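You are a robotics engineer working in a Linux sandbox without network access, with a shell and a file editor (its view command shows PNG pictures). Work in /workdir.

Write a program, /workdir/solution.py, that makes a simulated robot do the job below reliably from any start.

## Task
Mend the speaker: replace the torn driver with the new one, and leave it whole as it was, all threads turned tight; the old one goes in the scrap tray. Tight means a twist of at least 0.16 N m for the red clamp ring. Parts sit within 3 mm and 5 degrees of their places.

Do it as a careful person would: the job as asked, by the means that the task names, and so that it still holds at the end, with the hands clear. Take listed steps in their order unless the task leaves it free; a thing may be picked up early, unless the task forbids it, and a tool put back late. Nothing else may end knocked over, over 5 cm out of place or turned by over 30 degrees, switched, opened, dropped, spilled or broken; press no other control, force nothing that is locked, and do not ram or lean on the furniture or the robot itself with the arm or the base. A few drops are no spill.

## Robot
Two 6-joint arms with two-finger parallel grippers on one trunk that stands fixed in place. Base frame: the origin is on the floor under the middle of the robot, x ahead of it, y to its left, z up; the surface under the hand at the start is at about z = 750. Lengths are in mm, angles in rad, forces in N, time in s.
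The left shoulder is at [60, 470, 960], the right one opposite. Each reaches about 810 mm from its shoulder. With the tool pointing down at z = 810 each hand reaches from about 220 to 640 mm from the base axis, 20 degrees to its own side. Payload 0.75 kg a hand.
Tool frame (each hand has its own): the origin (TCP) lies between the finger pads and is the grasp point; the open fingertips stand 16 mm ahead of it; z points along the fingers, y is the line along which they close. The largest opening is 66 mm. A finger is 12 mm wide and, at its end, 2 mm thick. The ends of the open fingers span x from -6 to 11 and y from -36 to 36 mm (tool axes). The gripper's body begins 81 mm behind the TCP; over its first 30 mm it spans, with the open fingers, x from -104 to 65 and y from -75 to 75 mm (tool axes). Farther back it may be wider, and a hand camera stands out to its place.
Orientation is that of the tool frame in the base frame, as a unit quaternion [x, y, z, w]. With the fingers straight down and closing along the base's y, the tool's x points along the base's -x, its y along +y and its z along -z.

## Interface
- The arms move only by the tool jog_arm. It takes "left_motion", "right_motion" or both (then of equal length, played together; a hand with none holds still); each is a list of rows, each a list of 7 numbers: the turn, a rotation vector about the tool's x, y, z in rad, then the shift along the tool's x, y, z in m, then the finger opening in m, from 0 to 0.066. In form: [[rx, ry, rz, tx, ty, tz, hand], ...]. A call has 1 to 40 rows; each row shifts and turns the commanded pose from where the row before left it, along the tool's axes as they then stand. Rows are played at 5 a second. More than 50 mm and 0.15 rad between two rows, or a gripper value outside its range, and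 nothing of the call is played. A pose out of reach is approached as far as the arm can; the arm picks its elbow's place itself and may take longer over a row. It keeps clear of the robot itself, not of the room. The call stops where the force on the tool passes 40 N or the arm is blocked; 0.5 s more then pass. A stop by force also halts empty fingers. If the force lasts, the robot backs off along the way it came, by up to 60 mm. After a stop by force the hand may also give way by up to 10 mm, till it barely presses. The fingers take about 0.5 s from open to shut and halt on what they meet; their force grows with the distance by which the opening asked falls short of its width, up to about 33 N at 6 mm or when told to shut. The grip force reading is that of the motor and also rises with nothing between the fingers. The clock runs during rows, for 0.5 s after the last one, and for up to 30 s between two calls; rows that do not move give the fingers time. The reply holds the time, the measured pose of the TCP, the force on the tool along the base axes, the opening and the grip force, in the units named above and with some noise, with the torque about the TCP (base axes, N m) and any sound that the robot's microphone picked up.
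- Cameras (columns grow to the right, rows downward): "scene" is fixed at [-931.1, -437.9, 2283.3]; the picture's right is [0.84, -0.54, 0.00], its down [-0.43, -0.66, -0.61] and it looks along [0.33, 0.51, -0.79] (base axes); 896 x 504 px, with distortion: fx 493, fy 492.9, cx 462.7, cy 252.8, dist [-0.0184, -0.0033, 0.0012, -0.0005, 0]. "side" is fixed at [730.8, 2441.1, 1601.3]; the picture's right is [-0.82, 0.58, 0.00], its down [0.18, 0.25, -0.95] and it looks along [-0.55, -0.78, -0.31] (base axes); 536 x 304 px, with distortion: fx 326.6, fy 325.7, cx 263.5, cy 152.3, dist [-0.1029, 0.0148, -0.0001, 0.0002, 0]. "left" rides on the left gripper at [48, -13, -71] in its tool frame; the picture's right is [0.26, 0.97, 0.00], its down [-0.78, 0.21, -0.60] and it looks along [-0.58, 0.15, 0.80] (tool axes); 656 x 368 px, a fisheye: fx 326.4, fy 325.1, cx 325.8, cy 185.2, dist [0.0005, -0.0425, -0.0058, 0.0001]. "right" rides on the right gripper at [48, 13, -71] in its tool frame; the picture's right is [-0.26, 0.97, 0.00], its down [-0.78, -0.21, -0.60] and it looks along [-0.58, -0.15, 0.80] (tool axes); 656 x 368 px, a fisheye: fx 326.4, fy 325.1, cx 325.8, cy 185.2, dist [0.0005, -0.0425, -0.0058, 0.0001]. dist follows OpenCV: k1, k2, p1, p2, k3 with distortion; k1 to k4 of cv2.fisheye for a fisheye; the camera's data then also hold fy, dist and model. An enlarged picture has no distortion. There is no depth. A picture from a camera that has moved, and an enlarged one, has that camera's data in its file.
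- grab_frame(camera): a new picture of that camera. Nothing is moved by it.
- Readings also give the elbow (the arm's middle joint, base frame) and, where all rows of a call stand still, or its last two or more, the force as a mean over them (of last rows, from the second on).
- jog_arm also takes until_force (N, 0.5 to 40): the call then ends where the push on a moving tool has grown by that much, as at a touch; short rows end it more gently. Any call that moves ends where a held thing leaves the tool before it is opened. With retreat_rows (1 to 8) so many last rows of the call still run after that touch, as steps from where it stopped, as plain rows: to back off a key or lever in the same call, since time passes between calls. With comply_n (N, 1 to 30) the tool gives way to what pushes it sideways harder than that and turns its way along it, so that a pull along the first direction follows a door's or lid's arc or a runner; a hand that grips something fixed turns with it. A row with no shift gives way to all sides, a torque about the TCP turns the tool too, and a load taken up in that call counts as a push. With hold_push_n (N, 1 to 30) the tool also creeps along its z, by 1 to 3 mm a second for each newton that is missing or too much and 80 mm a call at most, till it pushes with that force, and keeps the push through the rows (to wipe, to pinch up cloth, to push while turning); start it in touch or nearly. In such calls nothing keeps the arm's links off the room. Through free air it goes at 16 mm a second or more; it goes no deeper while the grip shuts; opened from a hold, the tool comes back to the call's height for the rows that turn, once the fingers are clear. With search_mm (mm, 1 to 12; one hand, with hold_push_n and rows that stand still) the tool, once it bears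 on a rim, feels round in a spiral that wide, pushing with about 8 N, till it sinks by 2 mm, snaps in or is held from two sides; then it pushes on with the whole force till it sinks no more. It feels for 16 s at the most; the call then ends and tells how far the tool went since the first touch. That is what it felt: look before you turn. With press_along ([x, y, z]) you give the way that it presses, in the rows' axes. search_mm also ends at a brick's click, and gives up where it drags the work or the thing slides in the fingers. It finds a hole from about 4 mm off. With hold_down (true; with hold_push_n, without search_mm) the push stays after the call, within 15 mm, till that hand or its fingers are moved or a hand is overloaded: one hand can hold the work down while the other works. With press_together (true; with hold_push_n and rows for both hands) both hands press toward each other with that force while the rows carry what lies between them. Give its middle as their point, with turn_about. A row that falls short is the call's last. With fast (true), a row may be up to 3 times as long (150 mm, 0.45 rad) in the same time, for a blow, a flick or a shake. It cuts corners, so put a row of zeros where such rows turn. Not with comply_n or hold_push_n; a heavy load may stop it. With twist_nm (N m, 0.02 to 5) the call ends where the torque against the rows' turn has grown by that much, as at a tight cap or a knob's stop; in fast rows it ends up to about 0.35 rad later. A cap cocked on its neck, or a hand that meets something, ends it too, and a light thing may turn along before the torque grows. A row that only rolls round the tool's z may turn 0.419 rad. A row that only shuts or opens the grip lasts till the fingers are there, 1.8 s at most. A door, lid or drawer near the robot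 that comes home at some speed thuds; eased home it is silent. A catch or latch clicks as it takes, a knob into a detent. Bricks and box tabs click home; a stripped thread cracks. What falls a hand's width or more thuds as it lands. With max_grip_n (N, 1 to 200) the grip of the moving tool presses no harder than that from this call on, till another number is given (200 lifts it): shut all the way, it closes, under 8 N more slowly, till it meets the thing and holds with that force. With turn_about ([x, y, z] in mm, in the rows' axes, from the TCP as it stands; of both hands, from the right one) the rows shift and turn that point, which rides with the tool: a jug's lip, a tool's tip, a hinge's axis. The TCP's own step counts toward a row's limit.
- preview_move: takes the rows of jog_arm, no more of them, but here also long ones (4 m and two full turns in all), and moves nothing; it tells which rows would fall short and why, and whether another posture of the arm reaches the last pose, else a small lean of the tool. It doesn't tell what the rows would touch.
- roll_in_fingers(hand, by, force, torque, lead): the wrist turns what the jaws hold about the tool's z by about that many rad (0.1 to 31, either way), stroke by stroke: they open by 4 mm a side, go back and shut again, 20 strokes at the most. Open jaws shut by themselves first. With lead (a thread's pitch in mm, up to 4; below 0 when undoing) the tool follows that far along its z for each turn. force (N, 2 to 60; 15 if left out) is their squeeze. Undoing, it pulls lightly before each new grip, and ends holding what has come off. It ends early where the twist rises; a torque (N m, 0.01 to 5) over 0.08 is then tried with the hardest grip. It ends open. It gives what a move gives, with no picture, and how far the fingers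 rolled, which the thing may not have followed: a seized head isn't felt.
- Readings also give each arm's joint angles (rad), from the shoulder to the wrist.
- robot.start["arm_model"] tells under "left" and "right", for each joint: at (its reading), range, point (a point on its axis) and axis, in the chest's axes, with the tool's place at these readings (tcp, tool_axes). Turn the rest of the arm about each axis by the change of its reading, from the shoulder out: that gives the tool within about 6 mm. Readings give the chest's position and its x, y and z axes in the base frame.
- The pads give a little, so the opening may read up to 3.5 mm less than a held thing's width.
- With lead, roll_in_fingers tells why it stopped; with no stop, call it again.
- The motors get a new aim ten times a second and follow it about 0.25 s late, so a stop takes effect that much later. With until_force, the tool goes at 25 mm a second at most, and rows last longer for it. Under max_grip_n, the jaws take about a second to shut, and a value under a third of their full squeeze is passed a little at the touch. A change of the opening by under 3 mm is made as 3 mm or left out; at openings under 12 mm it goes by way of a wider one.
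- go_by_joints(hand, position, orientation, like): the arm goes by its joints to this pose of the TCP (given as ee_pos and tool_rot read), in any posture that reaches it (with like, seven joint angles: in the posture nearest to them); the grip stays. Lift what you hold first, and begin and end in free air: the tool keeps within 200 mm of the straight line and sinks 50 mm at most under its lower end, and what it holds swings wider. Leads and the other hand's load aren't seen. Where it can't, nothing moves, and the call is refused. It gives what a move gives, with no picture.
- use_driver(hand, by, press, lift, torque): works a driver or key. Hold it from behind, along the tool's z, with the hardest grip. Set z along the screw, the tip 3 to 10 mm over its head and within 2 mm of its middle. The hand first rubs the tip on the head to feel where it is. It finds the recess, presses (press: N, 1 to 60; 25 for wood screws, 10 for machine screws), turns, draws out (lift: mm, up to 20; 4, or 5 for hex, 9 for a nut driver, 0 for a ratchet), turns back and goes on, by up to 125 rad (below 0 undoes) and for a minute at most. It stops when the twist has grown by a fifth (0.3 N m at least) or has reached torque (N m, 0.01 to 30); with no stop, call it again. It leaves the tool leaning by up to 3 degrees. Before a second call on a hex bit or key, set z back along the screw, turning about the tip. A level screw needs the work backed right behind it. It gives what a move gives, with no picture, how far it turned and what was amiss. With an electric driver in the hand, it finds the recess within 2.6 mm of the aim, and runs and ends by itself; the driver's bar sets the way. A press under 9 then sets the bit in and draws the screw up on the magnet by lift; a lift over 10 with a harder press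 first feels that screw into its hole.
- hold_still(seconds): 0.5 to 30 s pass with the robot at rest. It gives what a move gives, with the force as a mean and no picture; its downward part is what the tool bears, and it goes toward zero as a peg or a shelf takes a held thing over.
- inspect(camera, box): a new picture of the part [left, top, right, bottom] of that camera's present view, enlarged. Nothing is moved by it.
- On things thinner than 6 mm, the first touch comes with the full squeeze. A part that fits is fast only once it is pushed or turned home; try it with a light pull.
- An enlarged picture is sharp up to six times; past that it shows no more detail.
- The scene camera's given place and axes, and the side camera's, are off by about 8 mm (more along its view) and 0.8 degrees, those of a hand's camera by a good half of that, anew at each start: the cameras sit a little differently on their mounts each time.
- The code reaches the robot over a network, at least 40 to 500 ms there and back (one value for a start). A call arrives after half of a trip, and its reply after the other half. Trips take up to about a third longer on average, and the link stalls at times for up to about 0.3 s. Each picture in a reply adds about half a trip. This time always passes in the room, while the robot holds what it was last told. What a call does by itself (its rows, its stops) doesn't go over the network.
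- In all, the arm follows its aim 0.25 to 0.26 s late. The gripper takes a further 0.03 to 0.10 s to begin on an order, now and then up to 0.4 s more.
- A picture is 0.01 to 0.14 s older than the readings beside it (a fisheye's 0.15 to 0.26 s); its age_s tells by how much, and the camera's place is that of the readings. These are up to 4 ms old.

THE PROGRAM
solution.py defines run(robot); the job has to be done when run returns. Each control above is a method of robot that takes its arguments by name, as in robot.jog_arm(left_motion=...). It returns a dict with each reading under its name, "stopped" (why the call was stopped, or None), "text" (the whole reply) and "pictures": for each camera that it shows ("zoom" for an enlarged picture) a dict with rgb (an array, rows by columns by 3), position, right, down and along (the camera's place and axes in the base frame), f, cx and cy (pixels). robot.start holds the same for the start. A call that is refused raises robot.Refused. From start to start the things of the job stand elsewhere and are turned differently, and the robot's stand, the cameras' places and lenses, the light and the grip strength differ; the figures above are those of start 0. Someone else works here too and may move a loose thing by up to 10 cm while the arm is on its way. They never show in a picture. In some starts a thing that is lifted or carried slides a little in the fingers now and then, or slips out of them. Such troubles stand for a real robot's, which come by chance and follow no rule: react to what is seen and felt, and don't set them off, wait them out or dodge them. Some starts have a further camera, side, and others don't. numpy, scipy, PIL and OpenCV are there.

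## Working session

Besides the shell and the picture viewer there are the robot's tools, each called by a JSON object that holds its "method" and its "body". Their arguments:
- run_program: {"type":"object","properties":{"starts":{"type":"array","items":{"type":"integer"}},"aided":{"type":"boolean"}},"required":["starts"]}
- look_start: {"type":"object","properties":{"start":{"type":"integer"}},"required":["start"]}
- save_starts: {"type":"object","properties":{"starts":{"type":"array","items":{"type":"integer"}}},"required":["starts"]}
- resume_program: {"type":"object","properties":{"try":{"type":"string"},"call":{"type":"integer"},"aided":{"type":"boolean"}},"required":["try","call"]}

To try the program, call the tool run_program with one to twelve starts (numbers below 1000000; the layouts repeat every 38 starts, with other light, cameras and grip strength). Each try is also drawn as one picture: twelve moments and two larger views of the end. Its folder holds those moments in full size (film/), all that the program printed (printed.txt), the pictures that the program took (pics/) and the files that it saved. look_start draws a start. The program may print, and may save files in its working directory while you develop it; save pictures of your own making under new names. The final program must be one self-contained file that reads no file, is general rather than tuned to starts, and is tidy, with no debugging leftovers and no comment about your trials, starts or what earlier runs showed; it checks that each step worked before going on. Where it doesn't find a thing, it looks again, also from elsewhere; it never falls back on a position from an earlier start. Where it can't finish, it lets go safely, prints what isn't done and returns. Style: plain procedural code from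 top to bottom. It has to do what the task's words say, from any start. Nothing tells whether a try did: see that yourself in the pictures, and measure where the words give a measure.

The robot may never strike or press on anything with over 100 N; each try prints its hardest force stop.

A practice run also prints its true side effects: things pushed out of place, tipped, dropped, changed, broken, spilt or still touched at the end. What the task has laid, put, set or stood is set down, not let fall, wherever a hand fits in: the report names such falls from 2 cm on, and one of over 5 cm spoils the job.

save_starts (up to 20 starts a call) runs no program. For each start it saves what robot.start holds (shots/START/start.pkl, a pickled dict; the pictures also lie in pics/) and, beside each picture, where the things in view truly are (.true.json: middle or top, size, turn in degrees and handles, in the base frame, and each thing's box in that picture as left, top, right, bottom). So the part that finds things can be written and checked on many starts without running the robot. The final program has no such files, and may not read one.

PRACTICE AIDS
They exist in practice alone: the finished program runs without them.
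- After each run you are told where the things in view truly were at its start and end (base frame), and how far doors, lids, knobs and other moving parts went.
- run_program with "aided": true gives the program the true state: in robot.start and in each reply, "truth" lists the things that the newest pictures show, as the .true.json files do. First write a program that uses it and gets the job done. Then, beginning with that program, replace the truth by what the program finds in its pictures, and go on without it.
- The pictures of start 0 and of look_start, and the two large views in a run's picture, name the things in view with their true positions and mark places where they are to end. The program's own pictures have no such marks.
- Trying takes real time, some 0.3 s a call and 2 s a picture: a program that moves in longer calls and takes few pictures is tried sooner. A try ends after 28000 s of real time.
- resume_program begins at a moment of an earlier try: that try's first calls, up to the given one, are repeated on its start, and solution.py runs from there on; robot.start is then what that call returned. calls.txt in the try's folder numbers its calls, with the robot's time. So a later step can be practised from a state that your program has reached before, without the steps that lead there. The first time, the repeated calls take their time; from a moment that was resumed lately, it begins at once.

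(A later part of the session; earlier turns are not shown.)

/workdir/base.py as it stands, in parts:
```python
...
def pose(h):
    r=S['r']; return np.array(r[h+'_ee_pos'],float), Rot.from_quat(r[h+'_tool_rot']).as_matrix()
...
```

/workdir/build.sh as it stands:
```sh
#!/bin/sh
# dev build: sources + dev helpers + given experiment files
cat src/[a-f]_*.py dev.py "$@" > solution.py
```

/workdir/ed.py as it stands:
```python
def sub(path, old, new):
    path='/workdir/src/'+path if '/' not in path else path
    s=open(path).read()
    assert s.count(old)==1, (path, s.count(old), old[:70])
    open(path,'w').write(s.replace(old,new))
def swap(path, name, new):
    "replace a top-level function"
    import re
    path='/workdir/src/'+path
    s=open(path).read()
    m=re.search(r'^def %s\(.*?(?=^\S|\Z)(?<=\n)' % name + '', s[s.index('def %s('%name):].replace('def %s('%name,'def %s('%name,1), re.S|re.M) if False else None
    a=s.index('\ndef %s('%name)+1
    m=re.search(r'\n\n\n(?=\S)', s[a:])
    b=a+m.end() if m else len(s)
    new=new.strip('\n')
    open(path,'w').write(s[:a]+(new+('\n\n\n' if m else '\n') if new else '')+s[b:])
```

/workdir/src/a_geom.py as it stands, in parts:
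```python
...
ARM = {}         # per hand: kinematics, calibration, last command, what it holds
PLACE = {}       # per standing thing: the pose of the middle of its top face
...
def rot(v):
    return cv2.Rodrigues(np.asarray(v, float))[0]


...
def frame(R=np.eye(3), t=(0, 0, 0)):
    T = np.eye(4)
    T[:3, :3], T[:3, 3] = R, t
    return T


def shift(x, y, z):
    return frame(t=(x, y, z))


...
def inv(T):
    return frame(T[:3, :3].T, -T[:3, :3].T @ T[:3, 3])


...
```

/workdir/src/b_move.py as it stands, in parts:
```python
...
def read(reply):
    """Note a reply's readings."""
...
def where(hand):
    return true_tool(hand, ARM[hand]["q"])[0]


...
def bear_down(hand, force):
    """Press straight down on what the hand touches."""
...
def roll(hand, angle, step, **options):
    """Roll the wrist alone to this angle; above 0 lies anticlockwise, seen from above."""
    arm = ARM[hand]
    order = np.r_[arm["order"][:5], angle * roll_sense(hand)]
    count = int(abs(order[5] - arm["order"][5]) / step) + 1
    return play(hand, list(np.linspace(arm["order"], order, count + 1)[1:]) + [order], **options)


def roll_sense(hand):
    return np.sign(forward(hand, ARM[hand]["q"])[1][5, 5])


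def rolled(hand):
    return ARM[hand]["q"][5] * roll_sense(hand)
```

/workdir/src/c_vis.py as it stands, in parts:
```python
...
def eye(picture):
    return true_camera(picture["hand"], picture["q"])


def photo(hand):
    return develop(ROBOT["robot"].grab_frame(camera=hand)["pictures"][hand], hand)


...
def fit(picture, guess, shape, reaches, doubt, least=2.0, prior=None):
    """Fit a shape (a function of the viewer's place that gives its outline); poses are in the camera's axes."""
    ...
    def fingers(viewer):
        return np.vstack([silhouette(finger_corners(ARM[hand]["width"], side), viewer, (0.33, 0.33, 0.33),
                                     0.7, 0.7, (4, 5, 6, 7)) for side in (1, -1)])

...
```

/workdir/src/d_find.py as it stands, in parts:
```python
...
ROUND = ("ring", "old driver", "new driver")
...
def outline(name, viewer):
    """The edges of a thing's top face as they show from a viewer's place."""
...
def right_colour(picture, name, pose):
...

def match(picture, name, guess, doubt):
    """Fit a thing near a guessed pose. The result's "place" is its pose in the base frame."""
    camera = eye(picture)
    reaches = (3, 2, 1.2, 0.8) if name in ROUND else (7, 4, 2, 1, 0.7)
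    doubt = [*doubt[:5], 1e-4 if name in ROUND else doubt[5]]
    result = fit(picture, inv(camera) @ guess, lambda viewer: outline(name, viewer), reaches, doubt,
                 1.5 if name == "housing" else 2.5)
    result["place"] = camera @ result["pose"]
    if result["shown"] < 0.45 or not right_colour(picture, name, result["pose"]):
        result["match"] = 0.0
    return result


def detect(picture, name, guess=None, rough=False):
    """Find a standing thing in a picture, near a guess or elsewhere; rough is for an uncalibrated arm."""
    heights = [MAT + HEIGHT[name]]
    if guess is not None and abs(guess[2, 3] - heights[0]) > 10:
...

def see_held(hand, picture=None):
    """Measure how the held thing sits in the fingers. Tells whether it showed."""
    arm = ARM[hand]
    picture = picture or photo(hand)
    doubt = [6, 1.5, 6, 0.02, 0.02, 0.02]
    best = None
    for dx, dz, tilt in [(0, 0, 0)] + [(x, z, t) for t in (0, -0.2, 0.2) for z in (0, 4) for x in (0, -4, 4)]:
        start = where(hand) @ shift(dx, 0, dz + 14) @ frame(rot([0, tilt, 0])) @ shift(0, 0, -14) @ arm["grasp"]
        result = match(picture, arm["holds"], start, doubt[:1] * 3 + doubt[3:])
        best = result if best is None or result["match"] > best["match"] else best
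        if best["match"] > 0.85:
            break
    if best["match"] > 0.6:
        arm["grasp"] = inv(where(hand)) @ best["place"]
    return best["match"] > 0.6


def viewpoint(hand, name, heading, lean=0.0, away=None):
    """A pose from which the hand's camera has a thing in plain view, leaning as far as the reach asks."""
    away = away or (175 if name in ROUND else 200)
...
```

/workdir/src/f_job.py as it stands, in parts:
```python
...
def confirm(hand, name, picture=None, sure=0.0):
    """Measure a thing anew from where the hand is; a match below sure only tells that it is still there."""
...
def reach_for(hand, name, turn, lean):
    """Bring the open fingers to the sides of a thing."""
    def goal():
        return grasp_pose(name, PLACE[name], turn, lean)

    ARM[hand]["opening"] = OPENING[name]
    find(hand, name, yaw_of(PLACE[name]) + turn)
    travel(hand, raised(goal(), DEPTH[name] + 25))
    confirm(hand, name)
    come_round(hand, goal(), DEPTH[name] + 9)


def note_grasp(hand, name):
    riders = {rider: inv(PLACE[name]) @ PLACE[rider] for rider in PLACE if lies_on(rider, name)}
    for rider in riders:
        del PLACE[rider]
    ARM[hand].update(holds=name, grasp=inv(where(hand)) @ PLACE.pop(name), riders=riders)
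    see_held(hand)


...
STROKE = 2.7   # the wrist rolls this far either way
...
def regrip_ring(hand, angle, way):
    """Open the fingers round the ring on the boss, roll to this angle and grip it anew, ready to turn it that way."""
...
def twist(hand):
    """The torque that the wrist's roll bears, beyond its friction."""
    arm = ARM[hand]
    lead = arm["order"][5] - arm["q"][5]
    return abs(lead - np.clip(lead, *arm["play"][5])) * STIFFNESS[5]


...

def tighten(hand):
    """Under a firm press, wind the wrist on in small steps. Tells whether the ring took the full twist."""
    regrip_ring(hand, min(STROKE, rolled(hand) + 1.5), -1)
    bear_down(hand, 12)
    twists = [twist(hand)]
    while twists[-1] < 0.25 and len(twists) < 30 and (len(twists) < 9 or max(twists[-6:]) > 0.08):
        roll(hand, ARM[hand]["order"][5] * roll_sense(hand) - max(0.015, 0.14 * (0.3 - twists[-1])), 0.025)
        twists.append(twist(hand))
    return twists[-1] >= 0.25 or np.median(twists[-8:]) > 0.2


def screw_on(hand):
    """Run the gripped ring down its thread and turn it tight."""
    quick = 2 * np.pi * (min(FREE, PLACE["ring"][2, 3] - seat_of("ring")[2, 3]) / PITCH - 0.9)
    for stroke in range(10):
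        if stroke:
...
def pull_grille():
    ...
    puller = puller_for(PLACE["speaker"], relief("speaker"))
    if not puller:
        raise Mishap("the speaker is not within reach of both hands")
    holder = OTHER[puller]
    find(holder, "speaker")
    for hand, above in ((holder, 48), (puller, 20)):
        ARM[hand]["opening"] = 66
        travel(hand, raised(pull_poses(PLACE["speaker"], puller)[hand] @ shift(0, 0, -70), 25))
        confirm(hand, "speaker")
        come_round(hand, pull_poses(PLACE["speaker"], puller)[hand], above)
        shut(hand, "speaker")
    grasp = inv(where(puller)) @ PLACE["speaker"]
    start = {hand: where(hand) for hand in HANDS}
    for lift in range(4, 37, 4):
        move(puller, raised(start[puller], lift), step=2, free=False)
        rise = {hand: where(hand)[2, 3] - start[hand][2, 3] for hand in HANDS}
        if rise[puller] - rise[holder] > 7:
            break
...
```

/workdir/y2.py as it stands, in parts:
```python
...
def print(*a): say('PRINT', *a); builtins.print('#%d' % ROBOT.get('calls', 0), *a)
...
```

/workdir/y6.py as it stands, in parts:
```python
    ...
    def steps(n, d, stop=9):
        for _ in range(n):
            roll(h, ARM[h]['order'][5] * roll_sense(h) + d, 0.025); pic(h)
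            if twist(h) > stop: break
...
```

View /tmp/m.png

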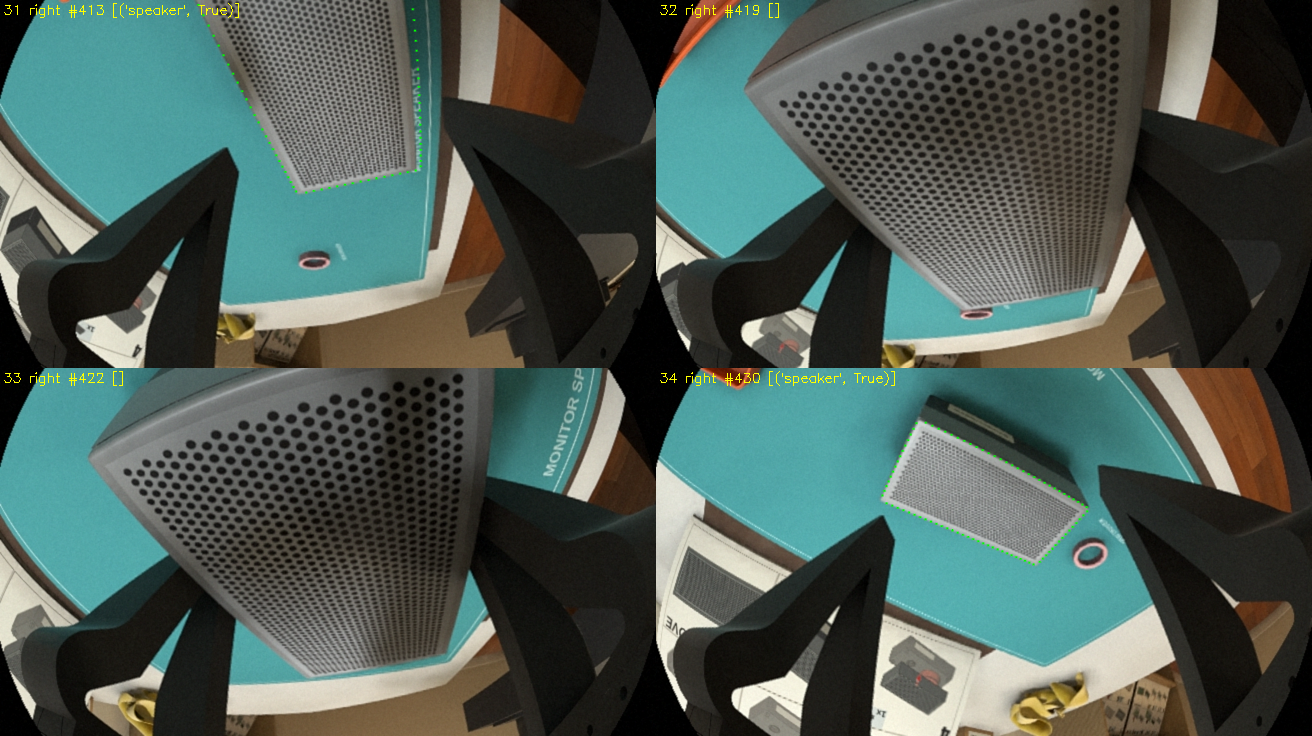

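```bash
cd /workdir && python3 - <<'E'
from ed import *
swap('d_find.py','match','''
def match(picture, name, guess, doubt):
    """Fit a thing near a guessed pose. The result's "place" is its pose in the base frame."""
    camera, best = eye(picture), None
    doubt = [*doubt[:5], 1e-4 if name in ROUND else doubt[5]]
    for reaches in ((1.5, 1, 0.8), (3, 2, 1.2, 0.8)) if name in ROUND else ((2, 1.5, 1, 0.7), (7, 4, 2, 1, 0.7)):
        result = fit(picture, inv(camera) @ guess, lambda viewer: outline(name, viewer), reaches, doubt,
                     1.5 if name == "housing" else 2.5)
        result["place"] = camera @ result["pose"]
        if result["shown"] < 0.45 or not right_colour(picture, name, result["pose"]):
            result["match"] = 0.0
        best = result if best is None or result["match"] > best["match"] + 0.03 else best
        if best["match"] > 0.93:
            break
    return best
''')
swap('d_find.py','see_held','''
def see_held(hand, picture=None):
    """Measure how the held thing sits in the fingers. Tells whether it showed."""
    arm = ARM[hand]
    picture = picture or photo(hand)
    best, score = None, 0.55
    for dx, dz, tilt in [(0, 0, 0)] + [(x, z, t) for t in (0, -0.2, 0.2) for z in (0, 4) for x in (0, -4, 4)]:
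        start = where(hand) @ shift(dx, 0, dz + 14) @ frame(rot([0, tilt, 0])) @ shift(0, 0, -14) @ arm["grasp"]
        result = match(picture, arm["holds"], start, [6, 6, 6, 0.02, 0.02, 0.02])
        grasp = inv(where(hand)) @ result["place"]
        merit = result["match"] - 0.015 * np.linalg.norm(grasp[:3, 3] - arm["grasp"][:3, 3])
        if merit > score and abs(grasp[1, 3]) < 1.4:
            best, score = grasp, merit
        if score > 0.82:
            break
    if best is not None:
        arm["grasp"] = best
    return best is not None
''')
sub('f_job.py','''    ARM[hand].update(holds=name, grasp=inv(where(hand)) @ PLACE.pop(name), riders=riders)
''','''    grasp = inv(where(hand)) @ PLACE.pop(name)
    grasp[1, 3] = 0
    ARM[hand].update(holds=name, grasp=grasp, riders=riders)
''')
sub('f_job.py','''    confirm(hand, name)
    come_round''','''    confirm(hand, name, None, 0.7 if name in ROUND else 0.85)
    come_round''')
sub('f_job.py','''        confirm(hand, "speaker")
''','''        confirm(hand, "speaker", None, 0.8)
''')
swap('f_job.py','tighten','''
def tighten(hand):
    """Under a firm press, wind the wrist on in small steps. Tells whether the ring took the full twist."""
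    regrip_ring(hand, min(STROKE, rolled(hand) + 1.5), -1)
    bear_down(hand, 12)
    twists = [0.0]
    for count in range(1, 37):
        roll(hand, ARM[hand]["order"][5] * roll_sense(hand) - (0.02 if twists[-1] > 0.3 else 0.04), 0.025)
        twists.append(twist(hand))
        if min(twists[-2:]) > 0.34 or count > 16 and np.mean(twists[-14:]) > 0.22:
            return True
        if count > 12 and np.mean(twists[-12:]) < 0.05:
            break
    return False
''')
E
cat > st.py <<'E'
import sys,re,glob
# one-line summary of runs: st.py 028
for d in sorted(glob.glob('/workdir/runs/%s_*'%sys.argv[1])):
    try: L=open(d+'/log.txt').read().split('\n')
    except FileNotFoundError: print(d,'no log'); continue
    t='\n'.join(L)
    fits=[]; cur=None
    for l in L:
        m=re.search(r'> fit_in (\w+) ([\d.]+)',l)
        if m: fits.append([{'15':'drv','15.50':'ring','8':'gr'}.get(m[2],m[2]),0])
        if '> thread_through' in l and fits: fits[-1][1]+=1
    tw=re.findall(r'tw ([\d.]+).*\n#\d+ <+ tighten = (\w+)',t)
    grip=re.findall(r'grip 0 .* ([\d.]+)$',t,re.M)
    print(d.split('/')[-1], ' '.join('%s:%d'%tuple(f) for f in fits), 'tight',[a+b[0] for a,b in tw], 'snap' if 'snap' in t else '-', 'grip',grip[:1], 'noheld',t.count('see_held False'), 'nodet',len(re.findall(r'detect .* None',t)))
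E
./build.sh y2.py
```

```text
(no output)
```

{"method": "run_program", "body": {"starts": [0,1,2,3,4,5], "aided": true}}

```text
start 0: the program ran to its end; ended at 696 s after 367 calls; force stops 0; side effects: none; picture: runs/028_start0/film.png
truly, at the start (base frame, mm): black speaker housing middle [356.0, 71.0, 777.0], turned -88.0 degrees; new driver middle [371.0, -64.0, 769.0], turned -63.0 degrees; grey speaker grille middle [356.0, 71.0, 800.0], turned -88.0 degrees; scrap top [418.0, -215.0, 761.0], turned -90.0 degrees; teal kit board middle [448.0, -5.0, 758.0], turned -90.0 degrees; scrap tray middle [418.0, -215.0, 768.0], turned -90.0 degrees
truly, at the end (base frame, mm): black speaker housing middle [346.0, 72.0, 777.0], turned -92.0 degrees; grey speaker grille middle [346.0, 72.0, 800.0], turned -93.0 degrees; torn driver middle [419.0, -213.0, 773.0], turned -131.0 degrees; scrap top [418.0, -215.0, 761.0], turned -90.0 degrees; scrap tray middle [418.0, -215.0, 768.0], turned -90.0 degrees; teal kit board middle [448.0, -5.0, 758.0], turned -90.0 degrees; yellow cloth middle [704.0, 422.0, 772.0], its own corners [[594.0, 391.0, 751.0], [717.0, 386.0, 751.0], [748.0, 503.0, 751.0], [675.0, 368.0, 772.0]], 18% lying open
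#179 Once more: the new driver is not where it was
#190 Once more: the new driver has moved
#367 The speaker is mended.

start 1: the program ran to its end; ended at 344 s after 155 calls; force stops 1, the hardest at 40 N; side effects: sp ring is still touched; picture: runs/028_start1/film.png
truly, at the start (base frame, mm): black speaker housing middle [426.0, -55.0, 777.0], turned -96.0 degrees; new driver middle [351.0, 127.0, 769.0], turned -129.0 degrees; grey speaker grille middle [426.0, -55.0, 800.0], turned -96.0 degrees; scrap top [407.0, -209.0, 761.0], turned -91.0 degrees; teal kit board middle [441.0, 0.0, 758.0], turned -91.0 degrees; scrap tray middle [407.0, -209.0, 768.0], turned -91.0 degrees
truly, at the end (base frame, mm): black speaker housing middle [345.0, -67.0, 777.0], turned -87.0 degrees; new driver middle [351.0, 127.0, 769.0], turned -129.0 degrees; red clamp ring middle [344.0, -45.0, 801.0], turned -138.0 degrees; grey speaker grille middle [515.0, -182.0, 770.0], turned -87.0 degrees; torn driver middle [344.0, -46.0, 794.0], turned -86.0 degrees; scrap top [407.0, -209.0, 761.0], turned -91.0 degrees; teal kit board middle [441.0, 0.0, 758.0], turned -91.0 degrees; scrap tray middle [407.0, -209.0, 768.0], turned -91.0 degrees; spares box lid flap middle [577.0, 45.0, 531.0], turned to 0.0 degrees (shut 90.0, open 0.0); leaflet middle [729.0, -23.0, 883.0], turned -92.0 degrees; yellow cloth middle [704.0, 422.0, 772.0], its own corners [[594.0, 391.0, 751.0], [717.0, 386.0, 751.0], [748.0, 503.0, 751.0], [675.0, 368.0, 772.0]], 18% lying open; spares box lid middle [661.0, 45.0, 531.0], turned to -0.0 degrees (shut 90.0, open 0.0)
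truly, parts that move: spares box lid flap turns from 90 (shut) to 0 (open) degrees: 0 at the start, 0 to 0 on the way, 0 at the end; spares box lid turns from 90 (shut) to 0 (open) degrees: -0 at the start, -0 to -0 on the way, -0 at the end
#122 Once more: the ring is not where it was
#131 Once more: the housing has moved
#155 Once more: the right hand ran into something
#155 Stopped: there is no room to put the ring down. Not done: take the clamp ring off, put the torn driver in the scrap tray, put the new driver in, screw the clamp ring tight, press the grille on, put the speaker back, clear the hands.
#155 The hands are not clear: there is no room to put the ring down.

start 2: the program ran to its end; ended at 118 s after 43 calls; force stops 0; side effects: none; picture: runs/028_start2/film.png
truly, at the start (base frame, mm): black speaker housing middle [510.0, 167.0, 777.0], turned -112.0 degrees; new driver middle [377.0, 69.0, 769.0], turned -83.0 degrees; grey speaker grille middle [510.0, 167.0, 800.0], turned -112.0 degrees; scrap top [419.0, -207.0, 761.0], turned -88.0 degrees; teal kit board middle [443.0, 4.0, 758.0], turned -88.0 degrees; scrap tray middle [419.0, -207.0, 768.0], turned -88.0 degrees; leaflet middle [727.0, -7.0, 883.0], turned -89.0 degrees
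truly, at the end (base frame, mm): black speaker housing middle [510.0, 167.0, 777.0], turned -112.0 degrees; new driver middle [377.0, 69.0, 769.0], turned -83.0 degrees; grey speaker grille middle [510.0, 167.0, 800.0], turned -112.0 degrees; scrap top [419.0, -207.0, 761.0], turned -88.0 degrees; scrap tray middle [419.0, -207.0, 768.0], turned -88.0 degrees; teal kit board middle [443.0, 4.0, 758.0], turned -88.0 degrees; yellow cloth middle [704.0, 422.0, 772.0], its own corners [[594.0, 391.0, 751.0], [718.0, 385.0, 751.0], [748.0, 502.0, 751.0], [675.0, 368.0, 772.0]], 18% lying open
#37 Stopped: the right camera cannot make out the speaker. Not done: look over the mat, take the grille off, take the clamp ring off, put the torn driver in the scrap tray, put the new driver in, screw the clamp ring tight, press the grille on, put the speaker back, clear the hands.

start 3: the program ran to its end; ended at 885 s after 481 calls; force stops 0; side effects: none; picture: runs/028_start3/film.png
truly, at the start (base frame, mm): black speaker housing middle [444.0, 24.0, 777.0], turned -120.0 degrees; new driver middle [394.0, 208.0, 769.0], turned -117.0 degrees; grey speaker grille middle [444.0, 24.0, 800.0], turned -120.0 degrees; scrap top [402.0, -221.0, 761.0], turned -90.0 degrees; teal kit board middle [433.0, -11.0, 758.0], turned -90.0 degrees; scrap tray middle [402.0, -221.0, 768.0], turned -90.0 degrees
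truly, at the end (base frame, mm): black speaker housing middle [366.0, 40.0, 777.0], turned 44.0 degrees; new driver middle [385.0, 52.0, 799.0], turned -132.0 degrees; red clamp ring middle [331.0, 132.0, 766.0], turned -147.0 degrees; grey speaker grille middle [493.0, 148.0, 770.0], turned -88.0 degrees; torn driver middle [405.0, -218.0, 773.0], turned 19.0 degrees; scrap top [403.0, -221.0, 761.0], turned -90.0 degrees; scrap tray middle [403.0, -221.0, 768.0], turned -90.0 degrees; teal kit board middle [433.0, -11.0, 758.0], turned -90.0 degrees; yellow cloth middle [704.0, 422.0, 772.0], its own corners [[594.0, 391.0, 751.0], [717.0, 386.0, 751.0], [748.0, 503.0, 751.0], [675.0, 368.0, 772.0]], 18% lying open
truly, parts that move: spares box lid flap turns from 90 (shut) to 0 (open) degrees: 0 at the start, 0 to 0 on the way, 0 at the end; spares box lid turns from 90 (shut) to 0 (open) degrees: -0 at the start, -0 to -0 on the way, -0 at the end
#154 Once more: the ring is not where it was
#161 Once more: the housing has moved
#168 Once more: the ring has moved
#193 Once more: the old driver has moved
#256 Once more: the new driver does not lie in its place
#294 Once more: the new driver does not lie in its place
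#333 Once more: the new driver does not lie in its place
#373 Once more: the new driver does not lie in its place
#413 Once more: the new driver does not lie in its place
#447 Once more: the new driver does not lie in its place
#478 Once more: the new driver does not lie in its place
#478 Stopped: seven attempts have failed. Not done: put the new driver in, screw the clamp ring tight, press the grille on, put the speaker back, clear the hands.

start 4: the program ran to its end; ended at 848 s after 399 calls; force stops 0; side effects: none; picture: runs/028_start4/film.png
truly, at the start (base frame, mm): black speaker housing middle [360.0, -32.0, 777.0], turned -134.0 degrees; new driver middle [318.0, 93.0, 769.0], turned -72.0 degrees; grey speaker grille middle [360.0, -32.0, 800.0], turned -134.0 degrees; scrap top [408.0, -219.0, 761.0], turned -90.0 degrees; teal kit board middle [438.0, -9.0, 758.0], turned -90.0 degrees; scrap tray middle [408.0, -219.0, 768.0], turned -90.0 degrees; leaflet middle [742.0, -4.0, 883.0], turned -89.0 degrees
truly, at the end (base frame, mm): black speaker housing middle [347.0, -68.0, 777.0], turned -91.0 degrees; new driver middle [347.0, -46.0, 794.0], turned -79.0 degrees; red clamp ring middle [321.0, -172.0, 766.0], turned -42.0 degrees; grey speaker grille middle [443.0, -75.0, 770.0], turned -92.0 degrees; torn driver middle [407.0, -217.0, 773.0], turned -117.0 degrees; scrap top [408.0, -219.0, 761.0], turned -90.0 degrees; scrap tray middle [408.0, -219.0, 768.0], turned -90.0 degrees; teal kit board middle [438.0, -9.0, 758.0], turned -90.0 degrees; yellow cloth middle [704.0, 422.0, 772.0], its own corners [[594.0, 391.0, 751.0], [718.0, 385.0, 751.0], [748.0, 502.0, 751.0], [675.0, 368.0, 772.0]], 18%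 lying open
#254 Once more: the housing is not where it was
#277 Once more: the housing is not where it was
#302 Once more: the housing is not where it was
#323 Once more: the ring slipped out of the fingers
#344 Once more: the housing is not where it was
#367 Once more: the housing is not where it was
#390 Once more: the housing is not where it was
#390 Stopped: seven attempts have failed. Not done: screw the clamp ring tight, press the grille on, put the speaker back, clear the hands.

start 5: the program ran to its end; ended at 627 s after 257 calls; force stops 0; side effects: none; picture: runs/028_start5/film.png
truly, at the start (base frame, mm): black speaker housing middle [437.0, -46.0, 777.0], turned -64.0 degrees; new driver middle [472.0, 161.0, 769.0], turned 66.0 degrees; grey speaker grille middle [437.0, -46.0, 800.0], turned -64.0 degrees; scrap top [468.0, -265.0, 761.0], turned -90.0 degrees; scrap tray middle [468.0, -265.0, 768.0], turned -90.0 degrees; teal kit board middle [498.0, -55.0, 758.0], turned -90.0 degrees
truly, at the end (base frame, mm): black speaker housing middle [427.0, -110.0, 777.0], turned -73.0 degrees; new driver middle [472.0, 161.0, 769.0], turned 66.0 degrees; red clamp ring middle [528.0, -149.0, 766.0], turned -122.0 degrees; grey speaker grille middle [400.0, 42.0, 770.0], turned -90.0 degrees; torn driver middle [471.0, -263.0, 773.0], turned -92.0 degrees; scrap top [468.0, -265.0, 761.0], turned -90.0 degrees; scrap tray middle [468.0, -265.0, 768.0], turned -90.0 degrees; teal kit board middle [498.0, -55.0, 758.0], turned -90.0 degrees
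#78 Once more: the grille does not come off
#108 Once more: the grille does not come off
#254 Stopped: no hand can bring the new driver to its place. Not done: put the new driver in, screw the clamp ring tight, press the grille on, put the speaker back, clear the hands.
```

```bash
cd /workdir && cat > lg.sh <<'E'
#!/bin/sh
# lg.sh RUN_start FROM TO [filter-out]: log between two call numbers
awk -v a=$2 -v b=$3 '{ if (match($0,/^ *#[0-9]+/)) { s=substr($0,RSTART,RLENGTH); gsub(/[ #]/,"",s); c=s+0 } if (c>=a && c<=b) print }' runs/$1/log.txt | grep -vE "${4:-^$}" | sed -E "s/ lead \[/ L[/; s/\{'name': '[a-z ]*', //; s/'size': [^]]*\], //; s/  +/ /g; s/([0-9]\.[0-9]{2})[0-9]+/\1/g" | cut -c1-${W:-170}
E
chmod +x lg.sh; python3 st.py 028; ./lg.sh 028_start1 108 155 "moved (l|r)|grip [56]|bear"; ./lg.sh 028_start2 0 40 "moved (l|r)" | head -50
```

```text
028_start0 drv:1 ring:1 gr:1 tight ['0.41T'] snap grip ['33.3'] noheld 2 nodet 7
028_start1  tight [] - grip ['33.4'] noheld 2 nodet 6
028_start2  tight [] - grip [] noheld 0 nodet 1
028_start3 drv:1 drv:1 drv:1 drv:1 drv:1 drv:1 drv:1 tight [] - grip ['32.6'] noheld 1 nodet 9
028_start4 drv:1 ring:0 ring:0 ring:0 ring:0 ring:0 ring:0 ring:0 tight [] - grip ['33.3'] noheld 0 nodet 12
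028_start5  tight [] snap grip ['33.0'] noheld 2 nodet 4
#108 roll -2.70 q -2.70 tw 0.05 r [342.8 -45.3 815.6] L[ 0 -12 3 0 -4 -5] F [0.7, 1.6, -1.7] T [0.3, -0.06, -0.06] w 60.0 0.1
 detect ring pic 27 0.88 1.00 [342.9 -43.4 810.1 y-88] moved [-1.85 0.57 -0.19]
 see ring 0.88 true [343.0, -49.0, 800.0] top [790.0, 809.0] yaw -88.0 tilt 0 | err [-0.1 5.64] -0.2
#111 settled r [342.9 -43.8 816. ] err [ 0.01 -0.43 0.95] [ 0.5 -0.5 0.09] L[ 3 -11 5 0 -16 1] F [0.0, 0.2, -0.4] T [-0.17, 0.08, -0.05] w 60.0 0.1
#112 grip 0 r [343.2 -43.1 816.2] L[ 3 -11 6 0 -13 -1] F [4.9, 6.0, 2.1] T [-0.29, 0.25, -0.1] w 44.6 33.7
#114 roll -2.01 q -2.01 tw 0.07 r [342. -43.1 815.3] L[ 3 39 18 3 -4 -11] F [3.3, 2.7, 16.1] T [0.17, 0.03, -0.12] w 44.4 32.4
#114 t260 >>> housing_turn right
 detect housing pic 28 0.77 0.74 [392.8 -203.7 786.9 y-91] moved [138.13 44.83 -2.45]
 see housing 0.77 true [344.0, -70.0, 777.0] top [757.0, 797.0] yaw -88.0 tilt 0 | err [ 48.82 -133.68] -3.4
#115 <<< housing_turn = -0.06
#117 roll 2.70 q 2.69 tw 0.05 r [342.9 -43.6 814.8] L[ 2 15 9 2 -6 -10] F [5.2, 8.0, 12.1] T [-0.27, 0.18, -0.21] w 43.9 30.6
#117 t268 >>> regrip_ring right -2.70 1
#120 roll -2.80 q -2.79 tw 0.00 r [342.5 -45.4 814.2] L[ 0 -11 1 2 -11 2] F [-2.7, -5.3, -2.0] T [0.21, -0.18, 0.05] w 55.0 0.0
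#121 roll -2.70 q -2.70 tw 0.00 r [342.4 -44.9 814.3] L[ 0 -10 1 1 -8 -5] F [-1.7, -2.2, -0.8] T [0.07, -0.09, 0.04] w 55.0 0.0
 detect ring pic 29 0.87 0.96 [341.7 -43.1 811.3 y-91] moved [-135.54 -55.19 3.71]
 see ring 0.86 true [341.0, -48.0, 801.0] top [792.0, 810.0] yaw -136.0 tilt 0 | err [0.67 4.88] 44.6
PRINT Once more: the ring is not where it was
#122 t275 > clear_hands
#126 t288 > remove_ring
#126 t288 >> next_leg ring [341.7 -43.1 811.3 y-91] (0.00,0.30,0.60)
#126 << next_leg = ((right,0.00,2.58,[341.7 -43.1 811.3 y-91]),True)
#126 t288 >> find right housing 0.99
 detect housing pic 30 None 
 see housing 0.0 true [343.0, -70.0, 777.0] top [757.0, 797.0] yaw -87.0 tilt 0 | err [ 49.82 -133.68] -4.4
#128 t291 >>> locate housing
 detect housing pic 31 0.73 0.63 [388.3 -182.4 787.0 y-89] moved [-21.21 -5.08 0.16]
PRINT Once more: the housing has moved
#131 t298 > clear_hands
#134 t305 > remove_ring
#134 t305 >> next_leg ring [341.7 -43.1 811.3 y-91] (0.00,0.30,0.60)
#134 << next_leg = ((right,0.00,2.58,[341.7 -43.1 811.3 y-91]),True)
#134 t305 >> find right housing 0.99
 detect housing pic 32 None 
 see housing 0.0 true [343.0, -70.0, 777.0] top [757.0, 797.0] yaw -87.0 tilt 0 | err [ 45.28 -112.36] -2.2
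#136 t308 >>> locate housing
 detect housing pic 33 0.75 0.63 [388.9 -183.6 787.2 y-89] moved [1.23 0.58 0.16]
#139 t317 >> reach_for right ring 2.58 0.00
#139 t317 >>> find right ring 0.99
 detect ring pic 34 0.89 1.00 [341.7 -44.6 812.0 y-91] moved [1.46 0.11 0.65]
 see ring 0.89 true [341.0, -48.0, 801.0] top [792.0, 810.0] yaw -136.0 tilt 0 | err [0.74 3.42] 44.6
 detect ring pic 35 0.93 1.00 [341.3 -44.6 811.8 y-91] moved [ 0.03 -0.46 -0.16]
 see ring 0.93 true [341.0, -48.0, 801.0] top [792.0, 810.0] yaw -136.0 tilt 0 | err [0.28 3.39] 44.6
#148 settled r [340.6 -45. 836.1] err [-0.64 -0.4 -0.7 ] [ 0.24 -0.09 0.18] L[ 5 -4 3 1 -7 7] F [-1.5, -1.9, -0.7] T [0.2, -0.16, 0.05] w 60.0 0.0
#150 settled r [341.5 -44.7 815.2] err [ 0.18 -0.11 -1.61] [ 0.29 -0.25 0.21] L[-1 -4 1 1 -8 3] F [4.3, 6.5, 1.6] T [-0.23, 0.14, -0.04] w 60.0 0.1
#151 grip 0 r [341.3 -44.7 815.1] L[-1 -4 1 1 -8 3] F [0.6, 3.8, 0.0] T [-0.13, 0.02, -0.02] w 43.7 33.2
 see_held True [-0.08 -0.02 4.11] tilt 0.6 [341.3 -44.6 811.0 y-91] 'centre': [342.0, -48.0, 801.0], 'yaw': -136.0, 'tilt': 0, 'foot_top_z': [792.0, 810.0]}
#152 t339 >> spot_aside right
#152 << spot_aside = [346.0 -40.0 775.5 y-91]
#152 t339 >> set_down right [346.0 -40.0 775.5 y-91]
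#152 t339 >>> carry right [346.0 -40.0 775.5 y-91]
 see_held True [ 3.79 -0.05 -1.56] tilt 1.2 [343.1 -42.4 810.5 y-91] 'centre': [343.0, -47.0, 801.0], 'yaw': -138.0, 'tilt': 0, 'foot_top_z': [791.0, 810.0]}
 #155 jog_arm stopped in row 6 (right hand): the force on the tool passed its limit at 40 N (the readings are from after the stop); the commanded pose is now the measured
PRINT Once more: the right hand ran into something
#155 t344 > clear_hands
#155 t344 >> spot_aside right
PRINT Stopped: there is no room to put the ring down. Not done: take the clamp ring off, put the torn driver in the scrap tray, put the new driver in, screw the clamp rin
#155 t344 > clear_hands
#155 t344 >> spot_aside right
PRINT The hands are not clear: there is no room to put the ring down.
#0 t0 > survey
mount 0.97
mount 0.98
#10 t22 >> locate speaker ({},{},{},{}) rough=True
 detect speaker pic 3 1.00 1.00 [491.9 163.1 801.5 y-113] 
 detect speaker pic 3 0.99 0.92 [495.6 161.6 809.7 y-113] 
 detect speaker pic 3 0.68 1.00 [576.6 -162.8 820.1 y-85] 
 detect speaker pic 3 0.98 1.00 [506.9 151.2 793.1 y-112] 
 detect speaker pic 4 0.79 1.00 [515.0 161.4 802.9 y-111] moved [ -7.4 17.94 -10.06]
 detect speaker pic 5 0.58 1.00 [504.4 172.2 813.5 y-112] moved [-0.9 -3.11 0.46]
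 detect speaker pic 6 0.71 0.76 [537.7 -72.5 812.4 y-89] moved [219.91 118.65 -0.56]
 detect speaker pic 7 None 
#18 t51 >> locate speaker rough=True
 detect speaker pic 8 1.00 1.00 [492.2 162.3 801.8 y-113] moved [-234.41 -26.53 -11.18]
 detect speaker pic 9 0.72 1.00 [505.8 172.7 812.3 y-112] moved [-14.79 8.54 -0.73]
 detect speaker pic 10 0.69 1.00 [506.0 172.8 812.8 y-112] moved [-0.44 -0.66 -0.25]
 detect speaker pic 11 0.71 1.00 [506.6 171.5 812.4 y-112] moved [ 0.73 0.92 -0.59]
 detect speaker pic 12 0.65 1.00 [507.1 172.0 813.8 y-111] moved [1.14 0.41 0.78]
 detect speaker pic 13 0.75 0.66 [533.3 -87.0 813.2 y-92] moved [232.06 121.44 0.16]
 detect speaker pic 14 0.75 0.76 [582.7 -128.3 824.1 y-98] moved [43.82 50.61 11.06]
 detect speaker pic 15 0.73 0.92 [592.5 -130.5 812.9 y-87] moved [ 0.76 1.8 -0.07]
 detect speaker pic 16 0.73 1.00 [607.9 -156.7 805.6 y-86] moved [26.99 12.77 -7.45]
PRINT Stopped: the right camera cannot make out the speaker. Not done: look over the mat, take the grille off, take the clamp ring off, put the torn driver in the scrap t
#37 t105 > clear_hands
#39 grip 66 l [ 310.8 229.1 1060.9] L[ 1 -6 1 -1 -2 1] F [1.4, -2.5, 0.8] T [0.18, 0.06, 0.01] w 66.0 0.1
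```

```bash
cd /workdir && python3 view.py runs/028_start1 2 1 28 30 31 && cp /tmp/m.png /tmp/m1.png && python3 view.py runs/028_start2 2 1 5 6 9 15 && python3 -c "
import cv2,numpy as np
a=cv2.imread('/tmp/m1.png');b=cv2.imread('/tmp/m.png');cv2.imwrite('/tmp/m.png',np.vstack([a,b]))"
```

```text
(no output)
```

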